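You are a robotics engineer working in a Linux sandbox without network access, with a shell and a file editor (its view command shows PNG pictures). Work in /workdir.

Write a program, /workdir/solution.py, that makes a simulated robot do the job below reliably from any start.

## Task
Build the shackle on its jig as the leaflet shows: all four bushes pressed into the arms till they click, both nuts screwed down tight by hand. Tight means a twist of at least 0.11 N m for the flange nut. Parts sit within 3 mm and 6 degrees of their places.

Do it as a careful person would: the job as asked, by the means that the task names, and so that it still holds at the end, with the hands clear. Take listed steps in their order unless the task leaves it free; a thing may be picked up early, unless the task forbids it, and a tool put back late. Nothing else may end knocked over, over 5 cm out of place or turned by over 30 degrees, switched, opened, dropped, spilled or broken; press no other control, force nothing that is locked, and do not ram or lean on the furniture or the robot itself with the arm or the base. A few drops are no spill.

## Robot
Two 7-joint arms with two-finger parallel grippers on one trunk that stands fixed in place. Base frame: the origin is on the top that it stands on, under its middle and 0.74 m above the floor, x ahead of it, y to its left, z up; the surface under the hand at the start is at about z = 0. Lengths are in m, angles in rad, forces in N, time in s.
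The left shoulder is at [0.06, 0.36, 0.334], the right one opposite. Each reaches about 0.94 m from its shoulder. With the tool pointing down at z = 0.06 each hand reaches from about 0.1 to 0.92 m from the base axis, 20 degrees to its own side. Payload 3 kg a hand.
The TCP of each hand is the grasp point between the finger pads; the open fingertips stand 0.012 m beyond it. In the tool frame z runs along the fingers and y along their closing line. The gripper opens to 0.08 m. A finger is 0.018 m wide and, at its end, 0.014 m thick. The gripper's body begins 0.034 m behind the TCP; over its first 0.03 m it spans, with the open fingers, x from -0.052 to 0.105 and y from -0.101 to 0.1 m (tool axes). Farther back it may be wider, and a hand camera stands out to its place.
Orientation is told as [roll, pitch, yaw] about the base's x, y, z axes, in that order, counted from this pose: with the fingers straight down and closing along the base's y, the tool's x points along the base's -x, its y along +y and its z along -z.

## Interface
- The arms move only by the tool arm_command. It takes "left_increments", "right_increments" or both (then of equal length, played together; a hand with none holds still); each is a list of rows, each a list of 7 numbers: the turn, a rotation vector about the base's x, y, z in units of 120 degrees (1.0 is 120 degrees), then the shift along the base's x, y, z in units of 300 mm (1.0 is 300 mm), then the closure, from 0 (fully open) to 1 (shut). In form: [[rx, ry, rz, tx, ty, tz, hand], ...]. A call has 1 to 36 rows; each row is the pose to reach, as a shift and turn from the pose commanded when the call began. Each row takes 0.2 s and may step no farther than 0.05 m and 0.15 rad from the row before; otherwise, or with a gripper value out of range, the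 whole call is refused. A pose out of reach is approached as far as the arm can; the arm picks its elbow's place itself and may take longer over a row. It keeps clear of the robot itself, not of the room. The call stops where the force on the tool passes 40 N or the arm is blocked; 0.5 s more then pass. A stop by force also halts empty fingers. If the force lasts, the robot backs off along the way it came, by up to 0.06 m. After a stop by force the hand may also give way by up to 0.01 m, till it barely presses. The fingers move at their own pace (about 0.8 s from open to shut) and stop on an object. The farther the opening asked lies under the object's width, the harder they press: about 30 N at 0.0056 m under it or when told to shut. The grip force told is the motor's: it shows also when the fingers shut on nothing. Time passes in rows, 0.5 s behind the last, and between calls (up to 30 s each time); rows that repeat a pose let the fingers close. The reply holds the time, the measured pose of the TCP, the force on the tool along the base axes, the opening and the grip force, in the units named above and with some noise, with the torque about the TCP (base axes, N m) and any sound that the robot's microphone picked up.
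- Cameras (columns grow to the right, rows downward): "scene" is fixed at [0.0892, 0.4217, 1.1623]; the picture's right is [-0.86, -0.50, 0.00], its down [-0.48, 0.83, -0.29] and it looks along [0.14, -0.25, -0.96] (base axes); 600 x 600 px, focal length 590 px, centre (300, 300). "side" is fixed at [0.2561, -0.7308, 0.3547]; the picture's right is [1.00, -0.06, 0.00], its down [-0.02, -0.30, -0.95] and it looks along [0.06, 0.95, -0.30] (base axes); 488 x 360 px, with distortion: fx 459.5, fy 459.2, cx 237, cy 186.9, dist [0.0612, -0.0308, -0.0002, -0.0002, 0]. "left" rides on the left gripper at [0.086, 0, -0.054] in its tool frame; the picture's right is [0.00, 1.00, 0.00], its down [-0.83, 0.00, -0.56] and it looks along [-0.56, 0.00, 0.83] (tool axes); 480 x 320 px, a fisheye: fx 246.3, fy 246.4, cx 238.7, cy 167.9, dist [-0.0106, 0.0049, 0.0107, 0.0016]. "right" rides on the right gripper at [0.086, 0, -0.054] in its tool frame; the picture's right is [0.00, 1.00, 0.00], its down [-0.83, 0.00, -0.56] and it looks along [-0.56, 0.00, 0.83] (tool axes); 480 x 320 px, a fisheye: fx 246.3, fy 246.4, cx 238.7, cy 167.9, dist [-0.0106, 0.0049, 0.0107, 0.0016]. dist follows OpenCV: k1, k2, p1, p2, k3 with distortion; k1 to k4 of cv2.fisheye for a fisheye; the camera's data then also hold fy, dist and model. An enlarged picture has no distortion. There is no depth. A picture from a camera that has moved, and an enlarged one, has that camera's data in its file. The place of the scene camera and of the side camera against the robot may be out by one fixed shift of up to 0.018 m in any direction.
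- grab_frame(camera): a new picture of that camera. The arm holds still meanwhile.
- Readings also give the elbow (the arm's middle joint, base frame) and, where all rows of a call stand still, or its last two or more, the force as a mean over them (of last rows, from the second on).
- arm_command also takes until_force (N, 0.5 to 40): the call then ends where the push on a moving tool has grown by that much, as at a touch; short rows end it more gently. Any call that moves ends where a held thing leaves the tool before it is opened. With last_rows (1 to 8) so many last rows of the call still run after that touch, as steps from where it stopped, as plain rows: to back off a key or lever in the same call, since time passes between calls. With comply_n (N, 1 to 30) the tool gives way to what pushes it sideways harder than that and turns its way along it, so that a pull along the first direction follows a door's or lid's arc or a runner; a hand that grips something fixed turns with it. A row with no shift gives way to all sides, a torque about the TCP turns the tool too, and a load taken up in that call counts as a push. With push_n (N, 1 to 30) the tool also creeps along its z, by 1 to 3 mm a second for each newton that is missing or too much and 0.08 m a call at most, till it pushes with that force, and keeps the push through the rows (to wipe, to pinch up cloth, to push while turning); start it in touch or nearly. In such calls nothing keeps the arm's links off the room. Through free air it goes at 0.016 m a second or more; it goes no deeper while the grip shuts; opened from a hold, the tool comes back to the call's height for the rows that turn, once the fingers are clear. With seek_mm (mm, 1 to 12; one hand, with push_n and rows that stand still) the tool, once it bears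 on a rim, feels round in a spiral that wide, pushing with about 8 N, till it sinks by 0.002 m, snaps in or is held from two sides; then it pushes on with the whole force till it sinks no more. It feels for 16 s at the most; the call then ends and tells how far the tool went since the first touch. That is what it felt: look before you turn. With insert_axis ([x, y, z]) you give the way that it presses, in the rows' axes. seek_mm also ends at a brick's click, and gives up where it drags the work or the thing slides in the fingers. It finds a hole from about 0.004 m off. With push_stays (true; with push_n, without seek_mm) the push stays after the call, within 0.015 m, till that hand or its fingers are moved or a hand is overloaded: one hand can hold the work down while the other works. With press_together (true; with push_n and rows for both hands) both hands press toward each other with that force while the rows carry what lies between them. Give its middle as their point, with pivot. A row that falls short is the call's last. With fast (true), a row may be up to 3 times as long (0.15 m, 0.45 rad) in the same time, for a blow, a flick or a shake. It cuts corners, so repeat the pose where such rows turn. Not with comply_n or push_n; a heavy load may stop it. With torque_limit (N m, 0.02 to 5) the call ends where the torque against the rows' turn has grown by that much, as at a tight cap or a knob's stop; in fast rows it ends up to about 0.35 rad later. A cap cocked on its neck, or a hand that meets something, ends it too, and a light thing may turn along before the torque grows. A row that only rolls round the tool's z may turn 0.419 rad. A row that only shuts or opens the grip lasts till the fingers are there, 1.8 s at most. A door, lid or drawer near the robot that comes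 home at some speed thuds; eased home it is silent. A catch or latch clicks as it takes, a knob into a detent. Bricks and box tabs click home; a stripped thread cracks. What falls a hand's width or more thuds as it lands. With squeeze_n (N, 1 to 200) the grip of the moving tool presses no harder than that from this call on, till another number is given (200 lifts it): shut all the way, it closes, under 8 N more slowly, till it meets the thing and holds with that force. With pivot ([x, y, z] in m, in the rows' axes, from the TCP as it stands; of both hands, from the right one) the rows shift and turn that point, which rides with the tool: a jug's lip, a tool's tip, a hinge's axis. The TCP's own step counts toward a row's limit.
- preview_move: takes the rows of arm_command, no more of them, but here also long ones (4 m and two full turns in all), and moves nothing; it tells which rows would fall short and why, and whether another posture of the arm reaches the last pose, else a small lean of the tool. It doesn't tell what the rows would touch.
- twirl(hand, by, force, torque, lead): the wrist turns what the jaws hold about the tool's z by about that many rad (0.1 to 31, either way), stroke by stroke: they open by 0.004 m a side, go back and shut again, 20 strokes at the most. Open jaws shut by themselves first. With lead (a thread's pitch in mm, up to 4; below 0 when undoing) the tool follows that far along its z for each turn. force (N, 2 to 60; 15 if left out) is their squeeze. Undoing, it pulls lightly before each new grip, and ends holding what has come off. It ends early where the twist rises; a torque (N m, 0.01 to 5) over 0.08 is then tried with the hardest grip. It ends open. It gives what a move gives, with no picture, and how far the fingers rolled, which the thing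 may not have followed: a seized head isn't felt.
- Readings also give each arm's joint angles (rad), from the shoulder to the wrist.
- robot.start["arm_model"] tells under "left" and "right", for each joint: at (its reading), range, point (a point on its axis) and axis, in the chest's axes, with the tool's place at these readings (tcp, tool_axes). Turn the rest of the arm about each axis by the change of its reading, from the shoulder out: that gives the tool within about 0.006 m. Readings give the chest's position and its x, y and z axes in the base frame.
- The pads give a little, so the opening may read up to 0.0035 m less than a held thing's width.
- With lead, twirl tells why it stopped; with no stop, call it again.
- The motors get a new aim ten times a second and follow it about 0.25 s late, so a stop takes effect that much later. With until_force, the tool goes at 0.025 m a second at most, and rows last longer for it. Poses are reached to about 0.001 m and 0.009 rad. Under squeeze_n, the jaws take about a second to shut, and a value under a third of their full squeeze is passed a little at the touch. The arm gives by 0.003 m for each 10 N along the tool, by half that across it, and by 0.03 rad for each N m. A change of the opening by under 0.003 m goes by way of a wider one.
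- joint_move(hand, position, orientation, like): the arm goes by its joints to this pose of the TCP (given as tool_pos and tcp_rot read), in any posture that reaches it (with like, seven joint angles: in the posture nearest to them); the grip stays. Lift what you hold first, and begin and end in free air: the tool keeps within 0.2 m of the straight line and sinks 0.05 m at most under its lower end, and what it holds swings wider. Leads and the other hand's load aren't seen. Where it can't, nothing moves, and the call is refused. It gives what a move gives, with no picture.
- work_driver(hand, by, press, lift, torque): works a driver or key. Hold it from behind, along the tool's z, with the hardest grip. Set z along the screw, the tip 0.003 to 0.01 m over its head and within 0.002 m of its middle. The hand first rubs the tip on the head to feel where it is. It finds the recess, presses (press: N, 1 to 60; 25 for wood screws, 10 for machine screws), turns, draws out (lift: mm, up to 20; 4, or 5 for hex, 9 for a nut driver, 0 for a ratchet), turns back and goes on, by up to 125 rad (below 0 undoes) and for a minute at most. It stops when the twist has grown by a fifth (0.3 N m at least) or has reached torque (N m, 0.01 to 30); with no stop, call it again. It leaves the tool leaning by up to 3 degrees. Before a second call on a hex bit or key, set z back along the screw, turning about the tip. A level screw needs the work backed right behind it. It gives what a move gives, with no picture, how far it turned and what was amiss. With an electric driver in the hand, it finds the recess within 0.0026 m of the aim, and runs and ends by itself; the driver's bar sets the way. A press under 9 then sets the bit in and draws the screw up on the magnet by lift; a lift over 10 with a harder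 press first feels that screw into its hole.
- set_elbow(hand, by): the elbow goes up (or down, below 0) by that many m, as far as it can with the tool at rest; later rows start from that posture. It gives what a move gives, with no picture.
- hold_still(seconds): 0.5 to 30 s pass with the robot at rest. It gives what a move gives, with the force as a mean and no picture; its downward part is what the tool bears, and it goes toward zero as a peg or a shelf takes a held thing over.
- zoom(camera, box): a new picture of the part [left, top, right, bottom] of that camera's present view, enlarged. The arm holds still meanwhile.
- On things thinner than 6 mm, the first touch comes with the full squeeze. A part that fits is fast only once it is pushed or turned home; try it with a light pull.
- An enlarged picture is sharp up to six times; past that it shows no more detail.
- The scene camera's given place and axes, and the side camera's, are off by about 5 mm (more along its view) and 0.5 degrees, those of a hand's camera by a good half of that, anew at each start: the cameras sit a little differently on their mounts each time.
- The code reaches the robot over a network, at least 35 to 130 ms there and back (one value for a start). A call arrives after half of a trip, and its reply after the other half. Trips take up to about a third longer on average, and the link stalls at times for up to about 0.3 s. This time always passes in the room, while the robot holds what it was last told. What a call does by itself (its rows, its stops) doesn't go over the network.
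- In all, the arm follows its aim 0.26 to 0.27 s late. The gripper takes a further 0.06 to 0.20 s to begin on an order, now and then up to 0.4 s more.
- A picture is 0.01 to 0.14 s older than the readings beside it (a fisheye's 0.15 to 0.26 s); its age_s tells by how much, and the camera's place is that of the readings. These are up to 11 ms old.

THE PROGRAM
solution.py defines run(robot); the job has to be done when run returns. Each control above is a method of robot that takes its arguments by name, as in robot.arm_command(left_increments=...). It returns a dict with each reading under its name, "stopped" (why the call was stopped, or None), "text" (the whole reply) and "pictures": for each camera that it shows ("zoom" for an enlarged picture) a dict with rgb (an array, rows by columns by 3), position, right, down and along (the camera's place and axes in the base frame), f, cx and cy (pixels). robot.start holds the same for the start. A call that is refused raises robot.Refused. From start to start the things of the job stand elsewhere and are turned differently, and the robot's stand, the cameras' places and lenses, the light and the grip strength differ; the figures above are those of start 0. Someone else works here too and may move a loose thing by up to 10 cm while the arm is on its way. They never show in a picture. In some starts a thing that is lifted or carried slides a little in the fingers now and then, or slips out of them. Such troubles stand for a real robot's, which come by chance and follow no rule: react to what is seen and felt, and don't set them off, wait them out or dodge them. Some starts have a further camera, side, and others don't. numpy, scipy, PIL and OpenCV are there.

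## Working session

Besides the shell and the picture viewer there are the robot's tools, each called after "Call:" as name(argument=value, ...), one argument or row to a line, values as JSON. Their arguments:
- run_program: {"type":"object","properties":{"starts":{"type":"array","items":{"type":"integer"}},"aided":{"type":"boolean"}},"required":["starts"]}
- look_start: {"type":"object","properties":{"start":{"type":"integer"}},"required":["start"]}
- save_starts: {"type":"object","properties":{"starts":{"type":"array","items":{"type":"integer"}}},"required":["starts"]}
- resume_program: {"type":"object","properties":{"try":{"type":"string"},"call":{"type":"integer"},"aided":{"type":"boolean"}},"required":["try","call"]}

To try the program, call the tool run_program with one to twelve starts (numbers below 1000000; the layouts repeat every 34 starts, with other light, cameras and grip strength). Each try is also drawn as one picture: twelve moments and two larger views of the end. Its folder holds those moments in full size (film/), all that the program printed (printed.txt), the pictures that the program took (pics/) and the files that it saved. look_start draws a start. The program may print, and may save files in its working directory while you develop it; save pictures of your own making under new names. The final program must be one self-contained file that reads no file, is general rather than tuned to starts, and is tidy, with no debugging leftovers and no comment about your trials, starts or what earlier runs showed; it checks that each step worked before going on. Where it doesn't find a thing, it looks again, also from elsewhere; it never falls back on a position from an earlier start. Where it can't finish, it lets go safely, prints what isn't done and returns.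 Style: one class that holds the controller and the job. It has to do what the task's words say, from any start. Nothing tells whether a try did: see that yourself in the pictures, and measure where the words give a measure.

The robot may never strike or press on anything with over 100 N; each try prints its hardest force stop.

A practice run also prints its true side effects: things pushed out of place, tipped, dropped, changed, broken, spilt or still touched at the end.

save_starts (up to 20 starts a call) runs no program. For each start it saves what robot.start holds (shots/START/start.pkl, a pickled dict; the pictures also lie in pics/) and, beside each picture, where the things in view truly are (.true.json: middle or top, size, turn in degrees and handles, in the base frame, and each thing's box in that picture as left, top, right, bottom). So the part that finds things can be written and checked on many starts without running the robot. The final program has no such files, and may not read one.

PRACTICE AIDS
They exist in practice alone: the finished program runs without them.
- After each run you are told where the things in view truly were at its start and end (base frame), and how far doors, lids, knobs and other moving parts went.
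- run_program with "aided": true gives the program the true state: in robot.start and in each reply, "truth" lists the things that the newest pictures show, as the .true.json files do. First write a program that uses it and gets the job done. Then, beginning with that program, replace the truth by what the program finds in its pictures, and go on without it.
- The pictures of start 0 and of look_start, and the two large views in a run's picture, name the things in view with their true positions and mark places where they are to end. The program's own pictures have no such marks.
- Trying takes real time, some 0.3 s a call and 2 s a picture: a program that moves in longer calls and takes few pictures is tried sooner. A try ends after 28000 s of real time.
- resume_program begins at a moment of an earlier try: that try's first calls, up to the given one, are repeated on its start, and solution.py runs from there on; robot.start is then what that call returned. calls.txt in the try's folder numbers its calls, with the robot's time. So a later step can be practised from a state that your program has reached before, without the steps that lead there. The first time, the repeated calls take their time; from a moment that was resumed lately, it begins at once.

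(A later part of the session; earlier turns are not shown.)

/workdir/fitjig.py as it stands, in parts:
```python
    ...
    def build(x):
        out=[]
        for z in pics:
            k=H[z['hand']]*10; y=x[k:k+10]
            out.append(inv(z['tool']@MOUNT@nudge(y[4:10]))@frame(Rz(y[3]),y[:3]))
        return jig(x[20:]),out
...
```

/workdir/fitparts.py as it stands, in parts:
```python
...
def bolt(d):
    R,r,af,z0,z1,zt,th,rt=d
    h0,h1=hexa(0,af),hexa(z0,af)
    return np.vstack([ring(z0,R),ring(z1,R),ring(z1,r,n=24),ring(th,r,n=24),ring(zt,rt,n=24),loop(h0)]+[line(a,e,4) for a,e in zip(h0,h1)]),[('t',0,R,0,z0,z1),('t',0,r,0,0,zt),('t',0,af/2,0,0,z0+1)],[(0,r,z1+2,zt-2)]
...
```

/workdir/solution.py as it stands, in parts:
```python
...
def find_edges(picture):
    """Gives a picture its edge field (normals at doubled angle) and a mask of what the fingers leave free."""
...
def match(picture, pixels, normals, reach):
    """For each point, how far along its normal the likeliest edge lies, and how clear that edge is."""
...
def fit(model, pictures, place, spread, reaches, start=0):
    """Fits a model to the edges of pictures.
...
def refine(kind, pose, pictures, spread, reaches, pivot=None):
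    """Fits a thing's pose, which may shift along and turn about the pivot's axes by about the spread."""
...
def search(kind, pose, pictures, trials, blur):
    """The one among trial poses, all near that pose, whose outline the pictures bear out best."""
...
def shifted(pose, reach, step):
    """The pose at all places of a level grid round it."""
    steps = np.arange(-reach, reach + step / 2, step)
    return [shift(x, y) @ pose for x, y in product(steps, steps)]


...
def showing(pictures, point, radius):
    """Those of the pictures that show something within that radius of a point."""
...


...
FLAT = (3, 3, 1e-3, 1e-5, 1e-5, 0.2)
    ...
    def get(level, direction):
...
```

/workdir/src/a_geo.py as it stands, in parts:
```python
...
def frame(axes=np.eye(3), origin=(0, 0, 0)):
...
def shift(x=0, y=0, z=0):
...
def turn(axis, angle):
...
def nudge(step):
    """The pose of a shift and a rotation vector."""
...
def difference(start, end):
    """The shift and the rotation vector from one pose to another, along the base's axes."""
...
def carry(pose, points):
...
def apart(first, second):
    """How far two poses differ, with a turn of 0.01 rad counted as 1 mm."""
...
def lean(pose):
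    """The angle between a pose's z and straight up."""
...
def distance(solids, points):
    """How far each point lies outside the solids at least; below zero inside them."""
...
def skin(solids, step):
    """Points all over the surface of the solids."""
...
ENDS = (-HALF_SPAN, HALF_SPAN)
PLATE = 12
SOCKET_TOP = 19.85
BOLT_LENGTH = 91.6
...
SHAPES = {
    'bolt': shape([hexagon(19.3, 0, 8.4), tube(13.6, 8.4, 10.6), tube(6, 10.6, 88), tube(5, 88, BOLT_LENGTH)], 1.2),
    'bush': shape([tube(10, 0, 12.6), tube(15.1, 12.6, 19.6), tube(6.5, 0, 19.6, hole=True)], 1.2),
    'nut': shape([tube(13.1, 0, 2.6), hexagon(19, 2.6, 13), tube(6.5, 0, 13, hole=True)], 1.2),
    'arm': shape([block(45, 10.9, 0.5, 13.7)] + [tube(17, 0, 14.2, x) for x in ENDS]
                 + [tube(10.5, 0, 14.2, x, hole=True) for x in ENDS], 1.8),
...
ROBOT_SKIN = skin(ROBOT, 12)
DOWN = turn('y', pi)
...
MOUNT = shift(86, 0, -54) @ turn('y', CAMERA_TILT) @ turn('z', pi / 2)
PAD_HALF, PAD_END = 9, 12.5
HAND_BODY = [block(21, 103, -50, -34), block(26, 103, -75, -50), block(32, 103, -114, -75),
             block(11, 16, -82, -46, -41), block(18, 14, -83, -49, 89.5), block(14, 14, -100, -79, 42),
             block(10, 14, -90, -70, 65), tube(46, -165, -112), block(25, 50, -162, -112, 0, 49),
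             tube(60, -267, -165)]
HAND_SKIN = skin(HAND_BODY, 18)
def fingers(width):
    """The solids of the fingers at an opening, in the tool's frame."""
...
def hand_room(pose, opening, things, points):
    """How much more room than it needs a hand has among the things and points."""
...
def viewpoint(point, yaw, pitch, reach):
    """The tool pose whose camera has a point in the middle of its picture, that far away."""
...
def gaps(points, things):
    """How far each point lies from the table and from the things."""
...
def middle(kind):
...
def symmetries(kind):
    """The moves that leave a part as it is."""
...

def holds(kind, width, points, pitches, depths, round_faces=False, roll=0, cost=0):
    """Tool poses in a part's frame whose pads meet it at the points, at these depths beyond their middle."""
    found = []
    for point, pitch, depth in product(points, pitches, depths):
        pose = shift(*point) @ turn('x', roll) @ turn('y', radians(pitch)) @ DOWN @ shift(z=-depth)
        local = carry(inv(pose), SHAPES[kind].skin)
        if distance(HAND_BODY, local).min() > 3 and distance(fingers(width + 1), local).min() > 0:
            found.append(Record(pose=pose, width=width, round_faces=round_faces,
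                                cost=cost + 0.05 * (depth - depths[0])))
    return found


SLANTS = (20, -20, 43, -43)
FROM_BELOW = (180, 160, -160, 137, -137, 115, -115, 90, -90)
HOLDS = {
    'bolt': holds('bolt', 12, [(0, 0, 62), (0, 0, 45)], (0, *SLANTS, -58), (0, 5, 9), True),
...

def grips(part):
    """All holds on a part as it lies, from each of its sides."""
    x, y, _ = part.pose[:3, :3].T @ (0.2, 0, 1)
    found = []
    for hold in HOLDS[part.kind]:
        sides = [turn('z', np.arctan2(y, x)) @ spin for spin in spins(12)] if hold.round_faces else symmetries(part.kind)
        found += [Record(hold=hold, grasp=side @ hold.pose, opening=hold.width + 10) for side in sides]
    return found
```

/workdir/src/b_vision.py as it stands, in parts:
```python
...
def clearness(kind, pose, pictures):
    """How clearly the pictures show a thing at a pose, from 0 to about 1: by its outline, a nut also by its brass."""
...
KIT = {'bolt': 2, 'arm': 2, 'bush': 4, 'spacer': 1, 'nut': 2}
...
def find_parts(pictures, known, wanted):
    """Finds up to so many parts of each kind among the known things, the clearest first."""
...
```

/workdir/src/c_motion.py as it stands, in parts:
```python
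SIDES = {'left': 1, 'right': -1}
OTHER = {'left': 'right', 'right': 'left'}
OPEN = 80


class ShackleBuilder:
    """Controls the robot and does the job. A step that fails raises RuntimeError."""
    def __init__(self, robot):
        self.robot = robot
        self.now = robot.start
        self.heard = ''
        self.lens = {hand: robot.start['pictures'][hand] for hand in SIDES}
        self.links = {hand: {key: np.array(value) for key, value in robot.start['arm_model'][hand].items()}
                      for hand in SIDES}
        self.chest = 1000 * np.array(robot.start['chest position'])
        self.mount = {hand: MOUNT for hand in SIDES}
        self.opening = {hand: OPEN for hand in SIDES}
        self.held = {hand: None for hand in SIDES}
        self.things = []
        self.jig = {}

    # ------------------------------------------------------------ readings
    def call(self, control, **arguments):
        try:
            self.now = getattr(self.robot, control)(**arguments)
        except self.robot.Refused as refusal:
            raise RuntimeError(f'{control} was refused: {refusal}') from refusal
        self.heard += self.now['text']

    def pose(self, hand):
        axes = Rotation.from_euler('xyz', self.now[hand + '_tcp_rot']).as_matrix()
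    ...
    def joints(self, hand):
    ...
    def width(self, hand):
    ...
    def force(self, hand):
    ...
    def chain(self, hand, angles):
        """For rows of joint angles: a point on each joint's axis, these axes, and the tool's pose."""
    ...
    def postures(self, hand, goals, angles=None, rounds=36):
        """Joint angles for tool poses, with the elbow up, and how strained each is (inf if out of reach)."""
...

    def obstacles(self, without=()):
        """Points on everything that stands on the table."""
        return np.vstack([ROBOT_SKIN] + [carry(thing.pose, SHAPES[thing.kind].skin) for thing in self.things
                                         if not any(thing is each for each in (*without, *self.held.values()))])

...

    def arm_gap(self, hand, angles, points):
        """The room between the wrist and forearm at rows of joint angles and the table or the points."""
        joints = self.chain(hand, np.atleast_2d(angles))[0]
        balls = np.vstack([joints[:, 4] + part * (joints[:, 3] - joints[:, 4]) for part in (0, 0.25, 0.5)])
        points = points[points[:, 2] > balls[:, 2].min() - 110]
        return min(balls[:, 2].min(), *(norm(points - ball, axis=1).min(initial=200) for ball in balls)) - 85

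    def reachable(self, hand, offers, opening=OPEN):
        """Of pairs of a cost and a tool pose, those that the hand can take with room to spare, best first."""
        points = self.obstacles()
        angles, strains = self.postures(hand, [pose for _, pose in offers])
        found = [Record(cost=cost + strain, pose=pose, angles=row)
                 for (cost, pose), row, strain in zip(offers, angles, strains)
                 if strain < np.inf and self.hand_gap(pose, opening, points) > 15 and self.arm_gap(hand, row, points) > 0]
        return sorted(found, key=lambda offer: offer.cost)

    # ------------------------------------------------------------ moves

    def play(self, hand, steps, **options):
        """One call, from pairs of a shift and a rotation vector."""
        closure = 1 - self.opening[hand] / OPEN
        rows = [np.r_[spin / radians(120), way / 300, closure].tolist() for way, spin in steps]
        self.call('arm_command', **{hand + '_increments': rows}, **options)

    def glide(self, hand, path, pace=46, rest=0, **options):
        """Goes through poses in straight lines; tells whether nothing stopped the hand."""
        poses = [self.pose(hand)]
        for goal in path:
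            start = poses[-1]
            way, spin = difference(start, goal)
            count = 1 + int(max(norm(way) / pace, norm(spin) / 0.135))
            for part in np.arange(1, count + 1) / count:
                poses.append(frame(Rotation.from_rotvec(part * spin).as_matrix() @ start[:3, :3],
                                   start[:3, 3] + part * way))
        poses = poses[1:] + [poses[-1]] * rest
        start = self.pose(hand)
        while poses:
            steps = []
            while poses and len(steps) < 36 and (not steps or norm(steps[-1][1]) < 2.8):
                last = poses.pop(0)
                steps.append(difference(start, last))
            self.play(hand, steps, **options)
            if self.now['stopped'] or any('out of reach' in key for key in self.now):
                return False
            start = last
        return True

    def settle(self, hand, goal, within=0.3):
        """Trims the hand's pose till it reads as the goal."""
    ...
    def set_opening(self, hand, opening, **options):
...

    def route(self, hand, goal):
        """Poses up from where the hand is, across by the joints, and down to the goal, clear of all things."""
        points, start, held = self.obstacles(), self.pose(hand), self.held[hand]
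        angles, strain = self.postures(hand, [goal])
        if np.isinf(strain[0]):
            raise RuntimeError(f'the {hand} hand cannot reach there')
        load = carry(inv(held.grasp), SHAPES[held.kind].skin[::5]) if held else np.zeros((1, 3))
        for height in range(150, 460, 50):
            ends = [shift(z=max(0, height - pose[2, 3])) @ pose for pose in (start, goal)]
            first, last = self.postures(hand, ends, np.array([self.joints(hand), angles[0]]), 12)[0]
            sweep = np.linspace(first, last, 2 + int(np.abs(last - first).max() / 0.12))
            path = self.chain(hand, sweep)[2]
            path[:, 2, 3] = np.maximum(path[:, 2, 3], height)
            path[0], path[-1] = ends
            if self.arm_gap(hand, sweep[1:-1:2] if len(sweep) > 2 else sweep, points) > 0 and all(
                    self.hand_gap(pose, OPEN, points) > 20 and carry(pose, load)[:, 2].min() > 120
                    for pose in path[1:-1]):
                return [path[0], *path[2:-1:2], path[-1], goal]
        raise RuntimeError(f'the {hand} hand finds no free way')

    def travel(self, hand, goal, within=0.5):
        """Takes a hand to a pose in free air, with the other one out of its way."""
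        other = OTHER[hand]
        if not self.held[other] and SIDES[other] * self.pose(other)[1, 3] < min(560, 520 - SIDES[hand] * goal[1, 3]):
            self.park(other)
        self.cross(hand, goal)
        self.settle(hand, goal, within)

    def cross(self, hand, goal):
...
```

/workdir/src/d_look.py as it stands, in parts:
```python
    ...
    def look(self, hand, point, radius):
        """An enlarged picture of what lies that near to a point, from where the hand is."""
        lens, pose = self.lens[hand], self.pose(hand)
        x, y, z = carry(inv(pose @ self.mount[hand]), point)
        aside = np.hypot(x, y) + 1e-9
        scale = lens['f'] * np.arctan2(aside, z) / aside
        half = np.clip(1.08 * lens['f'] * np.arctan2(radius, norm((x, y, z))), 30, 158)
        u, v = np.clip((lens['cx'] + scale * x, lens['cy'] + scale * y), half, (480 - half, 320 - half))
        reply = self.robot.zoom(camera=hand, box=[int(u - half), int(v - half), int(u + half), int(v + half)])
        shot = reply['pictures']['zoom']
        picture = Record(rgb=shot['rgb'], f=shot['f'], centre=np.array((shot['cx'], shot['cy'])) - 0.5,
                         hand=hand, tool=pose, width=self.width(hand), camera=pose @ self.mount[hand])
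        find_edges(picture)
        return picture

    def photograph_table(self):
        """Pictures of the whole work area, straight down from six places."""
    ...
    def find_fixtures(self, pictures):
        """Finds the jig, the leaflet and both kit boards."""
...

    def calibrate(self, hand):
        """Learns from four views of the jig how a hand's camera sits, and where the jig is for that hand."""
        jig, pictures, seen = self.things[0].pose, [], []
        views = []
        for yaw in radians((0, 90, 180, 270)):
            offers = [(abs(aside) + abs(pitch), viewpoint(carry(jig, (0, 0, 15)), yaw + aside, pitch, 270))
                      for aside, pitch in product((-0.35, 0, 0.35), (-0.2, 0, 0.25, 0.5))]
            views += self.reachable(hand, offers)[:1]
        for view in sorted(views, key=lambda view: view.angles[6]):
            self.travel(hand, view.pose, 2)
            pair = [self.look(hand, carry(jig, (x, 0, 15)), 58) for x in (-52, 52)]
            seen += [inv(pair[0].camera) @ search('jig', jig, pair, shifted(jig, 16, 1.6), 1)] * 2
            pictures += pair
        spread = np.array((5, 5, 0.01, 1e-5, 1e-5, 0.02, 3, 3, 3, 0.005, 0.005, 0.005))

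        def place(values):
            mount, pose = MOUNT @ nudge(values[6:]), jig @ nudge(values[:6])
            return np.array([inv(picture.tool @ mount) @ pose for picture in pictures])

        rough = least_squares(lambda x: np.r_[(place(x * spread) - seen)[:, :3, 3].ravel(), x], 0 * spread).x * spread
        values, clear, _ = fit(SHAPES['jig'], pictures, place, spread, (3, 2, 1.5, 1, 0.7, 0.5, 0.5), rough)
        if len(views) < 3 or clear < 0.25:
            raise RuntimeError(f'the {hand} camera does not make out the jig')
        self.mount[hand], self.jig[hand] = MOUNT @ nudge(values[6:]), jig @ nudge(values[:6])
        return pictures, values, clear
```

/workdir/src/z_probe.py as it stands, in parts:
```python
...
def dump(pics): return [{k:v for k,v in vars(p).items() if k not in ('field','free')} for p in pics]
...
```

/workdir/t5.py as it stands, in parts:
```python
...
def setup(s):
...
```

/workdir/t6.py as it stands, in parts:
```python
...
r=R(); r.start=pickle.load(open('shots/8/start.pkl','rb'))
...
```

```bash
cd /workdir && python - <<'E'
s=open('src/a_geo.py').read()
s=s.replace("round_faces=False, roll=0, cost=0):","round_faces=False, axes=np.eye(4), cost=0):")
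s=s.replace("shift(*point) @ turn('x', roll) @ turn('y', radians(pitch))","shift(*point) @ axes @ turn('y', radians(pitch))")
a=s.index("HOLDS = {"); b=s.index("def grips(part)")
s=s[:a]+'''ON_FLATS, SIDEWAYS = turn('z', pi / 2), turn('x', pi / 2)
HOLDS = {
    'bolt': holds('bolt', 12, [(0, 0, 62), (0, 0, 45)], (0, *SLANTS, -58), (0, 5, 9), True),
    'bush': (holds('bush', 30.2, [(0, 0, 16.1)], (0, *SLANTS, *FROM_BELOW), (8, 10), True)
             + holds('bush', 20, [(0, 0, 6), (0, 0, 3)], FROM_BELOW[:5], (8, 10), True, cost=-0.2)),
    'nut': (holds('nut', 19, [(0, 0, 8.5)], (0,), (7.5,), axes=ON_FLATS)
            + holds('nut', 19, [(0, 0, 10.5)], SLANTS, (10, 11.5), axes=ON_FLATS, cost=0.3)
            + holds('nut', 26.2, [(0, 0, 1.3)], (0, *SLANTS, *FROM_BELOW), (6, 9), True, cost=0.8)),
    'arm': (holds('arm', 21.8, [(-9, 0, 7.1), (9, 0, 7.1)], (0,), (7,))
            + holds('arm', 21.8, [(-25, 0, 8), (25, 0, 8)], SLANTS, (7, 11))
            + holds('arm', 13.2, [(-25, 0, 7.1), (25, 0, 7.1)], (0, *SLANTS), (5,), axes=SIDEWAYS)),
    'spacer': (holds('spacer', 8.4, [(-9, 0, 11), (9, 0, 11)], (0,), (5,))
               + holds('spacer', 8.4, [(-25, 0, 11), (25, 0, 11)], SLANTS, (5, 8))
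               + holds('spacer', 12, [(-25, 0, 11), (25, 0, 11)], (0, *SLANTS), (5,), axes=SIDEWAYS)),
}


'''+s[b:]
s=s.replace('''def holds(kind, width''','''def holds(kind, width''')
open('src/a_geo.py','w').write(s)

s=open('src/c_motion.py').read()
s=s.replace("        self.jig = {}\n","        self.jig = np.eye(4)\n")
s=s.replace("OPEN = 80\n","OPEN = 80\nCOST = attrgetter('cost')\n")
a=s.index("    def obstacles(self"); b=s.index("    def arm_gap(self")
s=s[:a]+'''    def obstacles(self, *without):
        """The things that stand on the table, and points all over them and the robot's stand."""
        things = [thing for thing in self.things if not any(thing is each for each in (*without, *self.held.values()))]
        return things, np.vstack([ROBOT_SKIN] + [carry(thing.pose, SHAPES[thing.kind].skin) for thing in things])

'''+s[b:]
a=s.index("    def reachable(self"); b=s.index("    # ------------------------------------------------------------ moves")
s=s[:a]+'''    def stances(self, hand, offers, obstacles, back=100):
        """Of offers of a tool pose, an opening and a cost: those that the hand can take and leave, cheapest first."""
        offers = sorted((Record(**{**vars(offer), 'hand': hand, 'cost': offer.cost + lean(offer.pose @ DOWN)})
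                         for offer in offers), key=COST)
        waiting = []
        while offers:
            batch, offers = offers[:36], offers[36:]
            rooms = [hand_room(offer.pose, offer.opening, *obstacles) for offer in batch]
            batch = [(offer, room) for offer, room in zip(batch, rooms) if room > 0]
            if batch:
                poses = [offer.pose @ shift(z=-way) for offer, _ in batch for way in (0, back)]
                angles, strains = self.postures(hand, poses)
                for (offer, room), row, strain in zip(batch, angles[::2], strains.reshape(-1, 2).max(1)):
                    offer.angles, offer.cost = row, offer.cost + strain + max(0, 1 - room / 8)
                    waiting += [offer] * bool(strain < 3)
                waiting.sort(key=COST)
            while waiting and (not offers or waiting[0].cost < offers[0].cost + 0.5):
                offer = waiting.pop(0)
                ways = [offer.pose @ shift(z=-back * part) for part in (0.2, 0.5, 1)]
                ways += [shift(z=up) @ offer.pose for up in (20, 45)]
                if (self.arm_gap(hand, offer.angles, obstacles[1]) > 0
                        and all(hand_room(pose, offer.opening, *obstacles) > 0 for pose in ways)):
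                    yield offer

    def best_stance(self, hands, offers, obstacles, back=100):
        return next(merge(*(self.stances(hand, offers, obstacles, back) for hand in hands), key=COST), None)

'''+s[b:]
a=s.index("    def route(self"); b=s.index("    def travel(self")
s=s[:a]+'''    def route(self, hand, goal):
        """Poses that lead to the goal clear of all things: straight, or up, across by the joints and down."""
        things, points = self.obstacles()
        points = np.vstack([points, carry(self.pose(OTHER[hand]), HAND_SKIN)])
        start, held = self.pose(hand), self.held[hand]
        angles, strain = self.postures(hand, [goal])
        if np.isinf(strain[0]):
            raise RuntimeError(f'the {hand} hand cannot reach there')
        load = carry(inv(held.grasp), SHAPES[held.kind].skin[::5]) if held else np.zeros((1, 3))
        for height in range(0, 460, 30):
            ends = [shift(z=max(0, height - pose[2, 3])) @ pose for pose in (start, goal)]
            first, last = self.postures(hand, ends, np.array([self.joints(hand), angles[0]]), 12)[0]
            sweep = np.linspace(first, last, 3 + int(np.abs(last - first).max() / 0.08))
            path = self.chain(hand, sweep)[2]
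            path[:, 2, 3] = np.maximum(path[:, 2, 3], height)
            path[0], path[-1] = ends
            margin = min(18, apart(start, goal) / 10)
            if all(gaps(carry(pose, load), things).min() > 1.5 * margin
                   and hand_room(pose, self.opening[hand] + margin, things, points) > margin
                   for pose in path[1:-1]) and self.arm_gap(hand, sweep[1:-1:3], points) > 0:
                return [path[0], *path[3:-2:3], path[-1], goal]
        raise RuntimeError(f'the {hand} hand finds no free way')

'''+s[b:]
s=s.replace('''            way, spin = difference(start, goal)
            count = 1 + int(max(norm(way) / pace, norm(spin) / 0.135))
''','''            way, spin = difference(start, goal)
            count = int(np.ceil(max(norm(way) / pace, norm(spin) / 0.135)))
''')
s=s.replace('''        poses = poses[1:] + [poses[-1]] * rest
''','''        poses = (poses[1:] or poses) + [poses[-1]] * rest
''')
open('src/c_motion.py','w').write(s)

s=open('src/d_look.py').read()
s=s.replace('''        lens, pose = self.lens[hand], self.pose(hand)
''','''        lens, pose = self.lens[hand], self.pose(hand)
''')
a=s.index("    def calibrate(self")
s=s[:a]+'''    def calibrate(self, overview):
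        """Learns from views all round the jig how the cameras sit on the hands, and where the jig is."""
        jig, pictures = self.things[0].pose, []
        for hand in reversed(SIDES):
            views = []
            for yaw, along, reach in zip(radians((0, 90, 180, 270)), (-40, 40, 40, -40), (220, 300, 300, 220)):
                offers = [Record(pose=viewpoint(carry(jig, (along, 0, 15)), yaw + aside, pitch, reach), opening=OPEN,
                                 cost=abs(aside)) for aside, pitch in product((-0.35, 0, 0.35), (-0.2, 0, 0.25, 0.5))]
                views += islice(self.stances(hand, offers, self.obstacles(), 0), 1)
            for view in sorted(views, key=lambda view: view.angles[6]):
                self.travel(hand, view.pose, 1)
                pictures += [self.look(hand, carry(jig, (x, 0, 15)), 58) for x in (-52, 52)]
        sockets = np.array([(x, 0, SOCKET_TOP, 1) for x in ENDS] * (len(pictures) // 2))
        seen = [inv(picture.camera) @ search('jig', jig, [picture], shifted(jig, 16, 1.3), 0.9) for picture in pictures]
        spread = np.r_[5, 5, 0.01, 1e-5, 1e-5, 0.02, (3, 3, 6, 0.005, 0.005, 0.005) * 2]
        pictures += showing(overview, jig[:3, 3], 0)

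        def mounts(values):
            return {hand: MOUNT @ nudge(row) for hand, row in zip(SIDES, values[6:].reshape(2, 6))}

        def place(values):
            mount, pose = mounts(values), jig @ nudge(values[:6])
            return [inv(picture.tool @ mount[picture.hand]) @ pose for picture in pictures]

        def misses(scaled):
            ours, theirs = (np.einsum('nij,nj->ni', poses[:len(seen)], sockets) for poses in (place(scaled * spread), seen))
            return np.r_[500 * (ours[:, :2] / ours[:, 2:3] - theirs[:, :2] / theirs[:, 2:3]).ravel(), scaled]

        rough = least_squares(misses, 0 * spread, loss='soft_l1').x * spread
        values = fit(SHAPES['jig'], pictures, place, spread, (3, 2.5, 2, 1.5, 1, 1, 0.7, 0.5, 0.5), rough)
        self.mount, self.jig = mounts(values), jig @ nudge(values[:6])
        for picture in pictures + overview:
            picture.camera = picture.tool @ self.mount[picture.hand]
            find_edges(picture)
        self.things = [refine(thing.kind, thing.pose, showing(overview, thing.pose[:3, 3], 100), FLAT, (7, 5, 3, 2, 2))
                       for thing in self.things]
        self.things[0].pose = self.jig
        if clearness('jig', self.jig, pictures) < 0.2:
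            raise RuntimeError('the cameras do not make out the jig')

    def find_loose_parts(self, pictures):
        """Finds all parts that are not built in yet."""
        self.things = [thing for thing in self.things if not self.loose(thing)]
        wanted = {kind: count - sum(thing.kind == kind for thing in self.things) for kind, count in KIT.items()}
        self.things += find_parts(pictures, self.things, wanted)

    def loose(self, thing):
        return thing.kind in KIT and not any(thing is each for each in self.built)

    def inspect(self, part, pictures):
        """Finds a loose part anew in close pictures: at first in each way that it may rest, then more exactly."""
        spot, others = carry(part.pose, middle(part.kind)), self.obstacles(part)[0]
        starts = [part.pose]
        if len(pictures) == 1 and part.kind in ('bush', 'nut'):
            starts.append(part.pose @ shift(*middle(part.kind)) @ turn('x', pi) @ shift(*-middle(part.kind)))
        offers = []
        for pose in starts:
            if len(pictures) == 1:
                pose = search(part.kind, pose, pictures, shifted(pose, 7, 0.7), 0.6)
            if part.kind in ('bolt', 'nut'):
                pose = search(part.kind, pose, pictures, [pose @ turn('z', a) for a in radians(np.arange(-30, 30, 2))], 0.3)
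            level = min(lean(pose), pi - lean(pose)) < 0.02 and part.kind != 'spacer'
            spread = (1, 1, 0.1, 0.002, 0.002, 0.05) if level else (1, 1, 1, 0.05, 0.05, 0.05)
            offers.append(refine(part.kind, pose, pictures, spread, (2, 1.5, 1, 0.7, 0.5, 0.4)))
        best = max(offers, key=attrgetter('clear'))
        part.pose, part.clear = best.pose, best.clear
        if best.clear < 0.15:
            raise RuntimeError(f'the {part.kind} is not where it was seen')

    def check_grip(self, hand):
        """Looks how the held part sits in the fingers."""
        part, pose = self.held[hand], self.pose(hand)
        expected = pose @ inv(part.grasp)
        radius = norm(SHAPES[part.kind].skin - middle(part.kind), axis=1).max()
        picture = self.look(hand, carry(expected, middle(part.kind)), radius + 6)
        found = refine(part.kind, expected, [picture], (1, 0.1, 0.5, 0.003, 0.03, 0.003), (2, 1.5, 1, 0.7, 0.5, 0.4), pose)
        part.grasp, part.clear = inv(found.pose) @ pose, found.clear
'''
open('src/d_look.py','w').write(s)
s=open('src/c_motion.py').read()
s=s.replace("        self.things = []\n","        self.things = []\n        self.built = []\n")
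open('src/c_motion.py','w').write(s)
s=open('src/d_look.py').read()
s=s.replace('''        lens, pose = self.lens[hand], self.pose(hand)
''','''        if self.moved:
            self.call('hold_still', seconds=0.5)
        lens, pose = self.lens[hand], self.pose(hand)
''')
open('src/d_look.py','w').write(s)
s=open('src/c_motion.py').read()
s=s.replace("        self.heard += self.now['text']\n","        self.heard += self.now['text']\n        self.moved = control != 'hold_still'\n")
s=s.replace("        self.heard = ''\n","        self.heard = ''\n        self.moved = False\n")
open('src/c_motion.py','w').write(s)
E
cat > src/e_job.py <<'E'

    # ------------------------------------------------------------ planning

    def seating(self, hand, part, grasp, width, seat):
        """The best stance in which a part that is held so is let go on its seat."""
        if seat is None or part.kind == 'nut' and (lean(grasp @ DOWN) > 0.1 or width > 20):
            return None
        offers = [Record(seat=seat @ side, height=height, pose=shift(z=height) @ seat @ side @ grasp, opening=width + 10,
                         cost=height / 100)
                  for side, height in product(symmetries(part.kind), (9, 26) if part.kind == 'bush' else (0,))]
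        return self.best_stance([hand], offers, self.obstacles(part), 50)

    def staging(self, hand, part, grasp, width):
        """The best stance in which a part that is held so is set upright on a free spot."""
        things, points = self.obstacles(part)
        spots = np.array(list(product(range(200, 500, 30), range(-450, 460, 30))))
        room = np.array([norm(points[::3, :2] - spot, axis=1).min() for spot in spots])
        room -= np.abs(SHAPES[part.kind].skin[:, 0]).max()
        reach = np.min([norm(spots - (60, y), axis=1) for y in (-360, 360)], 0)
        aside = norm(spots - self.jig[:2, 3], axis=1)
        costs = np.maximum(0, 70 - room) / 30 + np.maximum(0, 330 - reach) / 50 + np.maximum(0, 170 - aside) / 20
        costs += norm(spots - part.pose[:2, 3], axis=1) / 1000
        sides = [side for side in symmetries(part.kind) if side[2, 2] * (grasp @ DOWN)[2, 2] > 0 or side[2, 2] > 0]
        seats = [(costs[i], shift(*spots[i]) @ spin @ side) for i in np.argsort(costs)[:4] if room[i] > 10
                 for spin in spins(8) for side in sides[:2 if part.kind in ('arm', 'spacer') else 1]]
        offers = [Record(seat=seat, height=0, pose=seat @ grasp, opening=width + 10, cost=cost) for cost, seat in seats]
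        return self.best_stance([hand], offers, (things, points), 50)

    def meeting(self, giver, part, grasp, width, seat):
        """Where and how the other hand takes over a part that is held so, to seat or stage it."""
        taker, obstacles = OTHER[giver], self.obstacles(part)
        giving = carry(grasp, np.vstack([HAND_SKIN, skin(fingers(width), 5), skin(fingers(width + 10), 5)]))
        level = Record(kind=part.kind, pose=grasp @ turn('y', pi / 2))
        offers = [grip for grip in grips(level) if grip.hold.cost < 0.25 and lean(grip.hold.pose @ DOWN) < 0.1]
        for grip in offers:
            local = carry(inv(grip.grasp), giving)
            grip.room = min(distance(HAND_BODY + fingers(opening), local + (0, 0, back)).min()
                            for opening, back in ((grip.hold.width, 0), (grip.opening, 0), (grip.opening, 15)))
        for grip in sorted((grip for grip in offers if grip.room > 2.5), key=lambda grip: -min(grip.room, 6))[:6]:
            across = grasp[:3, 2] - grip.grasp[:3, 2]
            across /= norm(across)
            aside = np.cross(across, grasp[:3, 1] + 0.1 * grasp[:3, 0])
            aside /= norm(aside)
            facing = frame(np.c_[np.cross(across, aside), across, aside], grasp[:3, 3])
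            poses = [shift(*point) @ turn('z', pi * (giver == 'left')) @ turn('y', angle) @ inv(facing)
                     for point in ((420, 0, 280), (480, 0, 360)) for angle in radians(range(0, 360, 30))]
            costs = np.zeros((2, len(poses))) + np.inf
            for row, hand, held, opening in ((0, giver, grasp, width), (1, taker, grip.grasp, grip.opening)):
                offers = [Record(index=i, pose=pose @ held, opening=opening, cost=0) for i, pose in enumerate(poses)]
                for stance in self.stances(hand, offers, obstacles, 80):
                    costs[row, stance.index] = stance.cost
            if costs.sum(0).min() < np.inf:
                return Record(pose=poses[costs.sum(0).argmin()], grip=grip)
        return None

    def plan_pick(self, part, seat):
        """The best stance for picking a part up so that it can be seated, else staged, else handed over."""
        obstacles = self.obstacles(part)

        def picks(hand):
            offers = [Record(**vars(grip), pose=part.pose @ grip.grasp) for grip in grips(part)]
            for offer in offers:
                offer.cost = offer.hold.cost + min(1, apart(self.pose(hand), offer.pose @ shift(z=-70)) / 250)
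            return self.stances(hand, [offer for offer in offers if offer.pose[2, 2] < -0.45], obstacles)

        source, seen = merge(*map(picks, SIDES), key=COST), []
        best, tried = None, set()
        for pick in source:
            seen.append(pick)
            if best and pick.cost > best.cost - 0.3:
                break
            if (pick.hand, id(pick.hold)) not in tried or part.kind == 'bolt':
                tried.add((pick.hand, id(pick.hold)))
                stance = self.seating(pick.hand, part, pick.grasp, pick.hold.width, seat)
                if stance and (not best or pick.cost + stance.cost < best.cost):
                    best = Record(pick=pick, cost=pick.cost + stance.cost)
        if best:
            return best.pick
        firsts = list({(pick.hand, id(pick.hold)): pick for pick in reversed(seen)}.values())
        for pick in sorted(firsts, key=COST):
            if self.staging(pick.hand, part, pick.grasp, pick.hold.width):
                return pick
        for pick in sorted(firsts, key=COST):
            if self.meeting(pick.hand, part, pick.grasp, pick.hold.width, seat):
                return pick
        raise RuntimeError(f'no hand can get at the {part.kind}')

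    # ------------------------------------------------------------ handling

    def feel(self, hand, goal, force, pace=1.2):
        """Goes slowly to a pose or to a touch; tells whether it got there untouched."""
        return self.glide(hand, [goal], pace=pace, until_force=force)

    def close_on(self, hand, part, grasp, width):
        self.set_opening(hand, 0)
        if not -4 < self.width(hand) - width < 1.5:
            self.set_opening(hand, width + 10)
            raise RuntimeError(f'the fingers did not get the {part.kind}')
        part.grasp, part.width, self.held[hand] = grasp, width, part

    def let_go(self, hand, back=50):
        part, pose = self.held[hand], self.pose(hand)
        part.pose, self.held[hand] = pose @ inv(part.grasp), None
        self.set_opening(hand, part.width + 10)
        self.glide(hand, [self.pose(hand) @ shift(z=-back)], pace=12)

    def pick(self, part, seat):
        """Picks a part up after looks from nearer and nearer; gives the hand that has it."""
        pictures, radius = [], norm(SHAPES[part.kind].skin - middle(part.kind), axis=1).max()
        for back in (100, 40, 40, 40):
            pick = self.plan_pick(part, seat)
            hand, goal = pick.hand, pick.pose @ shift(z=-back)
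            if len(pictures) > 1 and apart(self.pose(hand), goal) < 12:
                break
            self.opening[hand] = pick.opening
            self.travel(hand, goal)
            pictures.append(self.look(hand, carry(part.pose, middle(part.kind)), radius + 10))
            self.inspect(part, pictures)
        self.settle(hand, pick.pose @ shift(z=-back), 0.2)
        if not self.feel(hand, pick.pose, 6, 5):
            self.glide(hand, [goal])
            raise RuntimeError(f'the fingers met something on their way to the {part.kind}')
        self.settle(hand, pick.pose, 0.4)
        self.close_on(hand, part, inv(part.pose) @ self.pose(hand), pick.hold.width)
        self.glide(hand, [shift(z=up) @ self.pose(hand) for up in (12, 45)], pace=12)
        return hand

    def hand_over(self, giver, meeting):
        taker, part, grip = OTHER[giver], self.held[giver], meeting.grip
        self.travel(giver, meeting.pose @ part.grasp @ shift(z=-80))
        self.opening[taker] = grip.opening
        self.travel(taker, meeting.pose @ grip.grasp @ shift(z=-80))
        self.glide(giver, [meeting.pose @ part.grasp])
        self.settle(giver, meeting.pose @ part.grasp)
        self.check_grip(giver)
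        part.pose = self.pose(giver) @ inv(part.grasp)
        goal = part.pose @ grip.grasp
        self.glide(taker, [goal @ shift(z=-25)])
        self.settle(taker, goal @ shift(z=-25))
        self.feel(taker, goal, 6, 3)
        self.settle(taker, goal)
        self.set_opening(taker, 0)
        self.let_go(giver, 100)
        self.close_on(taker, part, inv(part.pose) @ self.pose(taker), grip.hold.width)
        self.glide(taker, [self.pose(taker) @ shift(z=-60)])
        return taker

    def put_down(self, hand, stance):
        """Sets the held part down on a free spot."""
        part = self.held[hand]
        self.travel(hand, shift(z=25) @ stance.pose)
        self.check_grip(hand)
        self.settle(hand, shift(z=8) @ stance.seat @ part.grasp)
        self.feel(hand, shift(z=-4) @ stance.seat @ part.grasp, 3)
        self.let_go(hand)

    def put_on(self, hand, stance):
        """Lowers the held part into its socket or over the bolts, and lets it go there."""
        part, seat = self.held[hand], stance.seat
        entry = (SOCKET_TOP if part.kind == 'bolt' else PLATE + BOLT_LENGTH) - carry(seat, SHAPES[part.kind].skin)[:, 2].min()

        def over(height):
            return shift(z=height) @ seat @ part.grasp

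        self.travel(hand, over(entry + 25))
        self.check_grip(hand)
        self.settle(hand, over(entry + 4), 0.15)
        if self.feel(hand, over(entry - 7), 4):
            if self.feel(hand, over(min(entry - 7, stance.height + 4)), 5, 5):
                self.feel(hand, over(stance.height - 2 * (part.kind != 'bush')), 4)
        return (self.pose(hand) @ inv(part.grasp) @ inv(seat))[2, 3]

    def fetch(self, kind, seat):
        """Gets a part of a kind into a hand that can seat it; gives that hand's stance."""
        for _ in range(3):
            part = min((thing for thing in self.things if thing.kind == kind and self.loose(thing)),
                       key=lambda thing: lean(thing.pose))
            hand = self.pick(part, seat)
            stance = self.seating(hand, part, part.grasp, part.width, seat)
            if not stance and not self.staging(hand, part, part.grasp, part.width):
                hand = self.hand_over(hand, self.meeting(hand, part, part.grasp, part.width, seat))
                stance = self.seating(hand, part, part.grasp, part.width, seat)
            if stance:
                return stance
            self.put_down(hand, self.staging(hand, part, part.grasp, part.width))
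        raise RuntimeError(f'the {kind} cannot be brought to the jig')

    def press(self, bush, seat):
        """Presses a bush home with two fingertips astride its bolt."""
        top = seat @ shift(z=19.6)
        offers = [Record(pose=top @ spin @ turn('y', pitch) @ DOWN @ shift(PAD_HALF * np.sign(pitch), 0, -PAD_END - 1.5),
                         opening=15, cost=0) for spin, pitch in product(spins(12), radians((0, 48)))]
        things, points = self.obstacles(bush)
        stance = self.best_stance(SIDES, offers, (things, points), 50)
        hand, self.opening[stance.hand] = stance.hand, 15
        self.travel(hand, shift(z=90) @ stance.pose)
        self.feel(hand, shift(z=16) @ stance.pose, 5, 5)
        self.heard = ''
        self.feel(hand, shift(z=-10) @ stance.pose, 32)
        self.glide(hand, [shift(z=90) @ stance.pose])


def run(robot):
    ShackleBuilder(robot).build()
E
cat > src/z_dev.py <<'E'


import pickle, time, os, re, traceback
np.set_printoptions(precision=2, suppress=True, linewidth=200)
LOG = open('log.txt', 'w'); COUNT = [0]; SHOTS = []
def say(*a):
    print(*a, file=LOG, flush=True)
def ptxt(T):
    return f'{T[:3,3]} lean{np.degrees(lean(T)):.1f} yaw{np.degrees(np.arctan2(T[1,0],T[0,0])):.1f}'
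def dtxt(T):
    a, b = difference(np.eye(4), T); return f'{a} {np.degrees(b).round(1)}'
class Spy:
    def __init__(s, r): s.r = r; s.start = r.start; s.Refused = r.Refused; s.text = open('texts.txt', 'w')
    def __getattr__(s, name):
        def f(**k):
            out = getattr(s.r, name)(**k); COUNT[0] += 1
            if name != 'zoom':
                h = 'left' if 'left_increments' in k or k.get('hand') == 'left' else 'right'
                extra = ' ; '.join(l for l in out['text'].split('\n') if not re.match(r'(left_|right_|time|chest)', l))
                opts = {a: (len(b) if 'incr' in a else b) for a, b in k.items()}
                print(COUNT[0], name, opts, out['time'], h, 1000 * np.array(out[h + '_tool_pos']), out[h + '_ft_force'], out[h + '_gripper_width'], extra, file=s.text, flush=True)
            if 'truth' in out: s.truth = out['truth']
            return out
        return f
B = ShackleBuilder
def wrap(name, after):
    old = getattr(B, name)
    def new(self, *a, **k):
        before = [x.pose.copy() for x in a if hasattr(x, 'pose')], {h: p.grasp.copy() for h, p in self.held.items() if p}
        t = time.process_time()
        out = None
        try:
            out = old(self, *a, **k)
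        finally:
            try: say(f'#{COUNT[0]} t{self.now["time"]:.0f} c{time.process_time()-t:.1f} {name}', after(self, out, before, *a))
            except Exception as e: say(f'#{COUNT[0]}', name, 'failed')
        return out
    setattr(B, name, new)
def keep(self, out, before, *a):
    d = {k: v for k, v in vars(out).items() if k in ('f', 'centre', 'hand', 'tool', 'width', 'camera')}
    d['png'] = cv2.imencode('.png', out.rgb)[1]; d['truth'] = getattr(self.robot, 'truth', None) if 'truth' in vars(self.robot) else None
    d['things'] = [dict(kind=t.kind, pose=self.pose(h) @ inv(t.grasp) if h else t.pose) for t in self.things for h in [next((h for h, p in self.held.items() if p is t), None)]]
    pickle.dump(d, open(f'pic{COUNT[0]}.pkl', 'wb'))
_look = B.look
def look(self, *a):
    out = _look(self, *a); keep(self, out, None); return out
B.look = look
wrap('inspect', lambda s, o, b, part, pics: f'{part.kind} {ptxt(part.pose)} d{carry(part.pose,middle(part.kind))-carry(b[0][0],middle(part.kind))} clear{part.clear:.2f}')
wrap('check_grip', lambda s, o, b, h: f'{dtxt(inv(s.held[h].grasp) @ b[1][h])} clear{s.held[h].clear:.2f}')
wrap('plan_pick', lambda s, o, b, part, seat: f'{o.hand} w{o.hold.width} tilt{np.degrees(lean(o.pose@DOWN)):.0f} rel{np.degrees(lean(o.grasp@DOWN)):.0f} cost{o.cost:.2f}')
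wrap('close_on', lambda s, o, b, h, part, *a: f'{part.kind} {s.width(h):.1f}')
wrap('put_on', lambda s, o, b, h, st: f'{o} F{s.force(h)}')
wrap('put_down', lambda s, o, b, h, st: f'{st.seat[:2,3]}')
wrap('hand_over', lambda s, o, b, *a: '')
wrap('press', lambda s, o, b, *a: re.findall(r'.*(?:click|sound).*', s.heard))
wrap('calibrate', lambda s, o, b, *a: f'{ptxt(s.jig)} ' + ' '.join(dtxt(inv(MOUNT) @ m) for m in s.mount.values()))
wrap('find_loose_parts', lambda s, o, b, *a: ' '.join(f'{t.kind[:2]}{np.degrees(lean(t.pose)):.0f}:{t.clear:.2f}' for t in s.things))
def checkpoint(b):
    pickle.dump({k: v for k, v in vars(b).items() if k != 'robot'}, open(f'state{COUNT[0]}.pkl', 'wb')); say(f'checkpoint {COUNT[0]}')
def builder(robot):
    spy = Spy(robot)
    if os.path.exists('/workdir/resume.pkl'):
        b = B.__new__(B); vars(b).update(pickle.load(open('/workdir/resume.pkl', 'rb'))); b.robot = spy
        COUNT[0] = int(open('/workdir/resume.txt').read())
        return b, True
    return B(spy), False
E
cat > src/z_run.py <<'E'
def run(robot):
    b, resumed = builder(robot)
    try:
        if not resumed:
            for h in SIDES: b.glide(h,[shift(z=max(0,380-b.pose(h)[2,3]))@b.pose(h)])
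            pics=b.photograph_table(); b.find_fixtures(pics); b.calibrate(pics); b.find_loose_parts(pics); del pics
            checkpoint(b)
        steps=[('bolt',x,12) for x in ENDS]+[('arm',0,22.6)]+[('bush',x,24.2) for x in ENDS]+[('spacer',0,43.8),('arm',0,65.8)]+[('bush',x,67.4) for x in ENDS]+[('nut',x,87) for x in ENDS]
        for kind,x,z in steps[len(b.built):]:
            seat=b.jig@shift(x,0,z)
            st=b.fetch(kind,seat); part=b.held[st.hand]; checkpoint(b)
            h=b.put_on(st.hand,st)
            if kind=='nut':
                for i in range(4):
                    b.call('twirl',hand=st.hand,by=25,force=15,torque=0.18,lead=1.75); say(b.now['text'])
            b.let_go(st.hand); b.built.append(part)
            if kind=='bush': b.press(part,seat)
            elif kind!='nut' and h>3: say('not seated'); break
            part.pose=st.seat
            checkpoint(b)
    except Exception: say(traceback.format_exc())
    print(b.now['time'],round(time.process_time()))
E
mv src/z_probe.py z_probe_old.py; cat > mk.sh <<'E'
#!/bin/bash
cd /workdir; rm -f resume.pkl resume.txt
cat src/[a-e]_*.py src/z_dev.py src/z_run.py > solution.py
if [ -n "$1" ]; then cp runs/$1/state$2.pkl resume.pkl; echo $2 > resume.txt; fi
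python -m pyflakes solution.py 2>/dev/null; python -m py_compile solution.py
E
chmod +x mk.sh; ./mk.sh
cat > p1.py <<'E'
# offline planning test with survey results
from t6 import *
def seats(J): return {'bolt':J@shift(55.6,0,12),'arm':J@shift(0,0,22.6),'bush':J@shift(55.6,0,24.2),'spacer':J@shift(0,0,43.8),'nut':J@shift(55.6,0,87)}
for s in map(int,sys.argv[1:]):
    f=f'runs/011_start{s}/things.pkl'; b=ShackleBuilder(r)
    if not os.path.exists(f):
        L,J=setup(s); b.find_fixtures(L); b.things[0].pose=J; b.find_loose_parts(L); pickle.dump(b.things,open(f,'wb'))
    b.things=pickle.load(open(f,'rb')); J=b.jig=b.things[0].pose; out=[]
    for k in ('bolt','arm','bush','spacer','nut'):
        for p in sorted([t for t in b.things if t.kind==k],key=lambda t:lean(t.pose)):
            t0=time.time(); seat=seats(J)[k]
            try:
                o=b.plan_pick(p,seat); a=(o.hand,p,o.grasp,o.hold.width); st=b.seating(*a,seat)
                m='D%.1f'%st.cost if st else 'S' if b.staging(*a) else 'H'
                out.append(f'{k[:2]}{np.degrees(lean(p.pose)):.0f}:{o.hand[0]}{np.degrees(lean(o.pose@DOWN)):.0f}/{o.cost:.1f}{m}({time.time()-t0:.0f})')
            except RuntimeError as e: out.append(f'{k}{np.degrees(lean(p.pose)):.0f}@{p.pose[:2,3].round()}:FAIL')
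            b.things=[t for t in b.things if t is not p]
        if k=='bolt': b.things+=[Record(kind='bolt',pose=J@shift(x,0,12)) for x in ENDS]
    print(s,*out,flush=True)
E
(python p1.py 34 7 16 27 29 3 > /tmp/a.txt 2>&1 & python p1.py 35 6 11 19 23 25 > /tmp/b.txt 2>&1; wait; cat /tmp/a.txt /tmp/b.txt)
```

```text
34 bo0:l20/1.4D1.0(4) bo0:r0/1.0D0.0(1) ar0:l0/2.0S(1) ar0:l0/1.8S(1) bu0:l43/3.7D1.1(1) bu0:r20/1.5D1.2(2) bu0:l43/1.9D1.1(4) bu0:l43/2.0D1.1(3) spacer3@[243.  67.]:FAIL nut0@[289. 196.]:FAIL nut52@[97.  9.]:FAIL
7 bo0:r0/1.0D0.0(1) bolt95@[360. 499.]:FAIL ar0:r20/1.9S(2) ar0:r0/1.6S(1) bu0:l20/1.5D1.2(4) bu0:l43/1.9D1.1(2) bu0:r0/1.1D0.9(2) bu0:l20/1.5D1.2(3) spacer2@[459. -75.]:FAIL nu0:l20/2.7S(1) nut43@[246. 359.]:FAIL
16 bo0:r20/1.6D0.4(2) bo0:l0/1.1D0.0(1) ar0:r0/1.7S(1) ar0:r0/1.7S(1) bu0:r20/1.5D1.2(3) bu0:r20/1.5D1.2(3) bu0:r43/3.5D1.0(1) bu0:r20/1.5D1.2(2) sp2:r2/4.3D3.3(0) nu0:l0/1.4D0.0(1) nu44:l23/2.5S(1)
27 bo0:l0/1.0D0.0(1) bo0:r0/1.0D0.0(1) ar0:l0/1.7S(1) ar0:l0/1.7S(1) bu0:r0/1.1D0.9(2) bu0:l20/1.8D1.2(1) bu0:r43/1.8D1.1(2) bu0:r0/1.1D0.9(2) spacer91@[ 357. -508.]:FAIL nu0:r0/1.4D0.0(1) nu0:l0/1.0D0.0(1)
29 bo0:r0/1.0D0.0(1) bo0:l20/1.2D0.4(1) ar0:r20/1.7S(1) ar0:r0/1.7S(1) bu0:l20/1.5D1.2(2) bu0:l20/1.6D1.2(2) bu0:l20/1.5D1.2(3) bu0:r20/1.5D1.2(2) sp1:r1/1.0D0.7(0) nu0:r0/1.4D0.0(1) nu46:l14/1.8S(1)
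3 bo0:l0/1.0D0.0(0) bo0:r0/1.0D0.0(0) ar0:l0/1.7S(1) ar0:l20/2.2S(2) bu0:l20/1.5D1.2(3) bu0:r20/1.5D1.2(2) bu0:r0/1.9D0.9(1) bu64:l45/2.3D1.2(1) sp2:l2/2.0D0.7(0) nu0:l0/1.4D0.0(1) nu0:r0/1.0D0.0(1)
35 bo0:r0/1.0D0.0(1) bo0:r0/1.0D0.0(1) ar0:r20/2.1S(2) ar0:r0/1.7S(1) bu0:l20/1.5D1.2(4) bu0:r0/1.1D0.9(2) bu0:l20/1.5D1.2(2) bu0:l43/4.0D1.2(1) spacer3@[225. -14.]:FAIL nu0:r0/1.0D0.0(1) nu180:r20/2.3H(2)
6 bo0:l0/1.0D0.0(1) bolt95@[347. 274.]:FAIL ar0:l0/1.7S(1) ar0:l0/1.7S(1) bu0:r0/1.1D0.9(2) bu0:l20/1.6D1.2(2) bu180:r0/0.8H(9) bu180:r20/1.2H(5) sp8:l8/1.2D0.7(1) nu0:l0/1.4D0.0(1) nu0:r0/1.5D0.0(1)
11 bo0:r0/1.0D0.0(1) bo0:r0/1.3D0.0(1) ar0:r0/1.8S(3) ar0:r20/1.8S(2) bu0:l20/1.5D1.2(4) bu0:r20/1.5D1.2(4) bu0:l20/1.5D1.2(3) bu90:r25/2.2H(3) sp7:r7/1.1D0.7(0) nu0:r0/1.0D0.0(1) nu0:r0/1.4D0.0(1)
19 bo0:r0/1.0D0.0(1) bo0:l20/1.4D0.4(1) ar0:r0/1.7S(1) ar0:r0/1.7S(1) bu0:r0/1.1D0.9(2) bu0:l20/1.5D1.2(4) bush87@[198. 345.]:FAIL bu180:l0/0.8H(5) sp2:r2/1.1D0.7(0) nu0:r0/1.0D0.0(1) nu0:r0/1.0D0.0(1)
23 bo0:l0/1.0D0.0(0) bolt94@[220. -97.]:FAIL ar0:l20/2.2S(1) ar0:l0/1.7S(1) bu0:l20/1.5D1.2(2) bu0:r0/1.1D0.9(2) bu0:l0/1.1D0.9(1) bu0:r0/1.1D0.9(1) sp7:l14/1.5S(1) nu0:l0/1.0D0.0(1) nu0:r0/1.4D0.0(0)
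25 bo0:r0/1.0D0.0(1) bo0:r0/0.8D0.0(0) ar0:l0/1.5S(1) ar0:r0/1.6S(1) bu0:l0/1.1D0.9(2) bu0:r0/1.1D0.9(2) bu0:r0/1.1D0.9(1) bu0:l20/1.6D1.2(2) sp2:l21/1.8S(1) nu0:r0/1.4D0.0(1) nut180@[ 187. -263.]:FAIL
```

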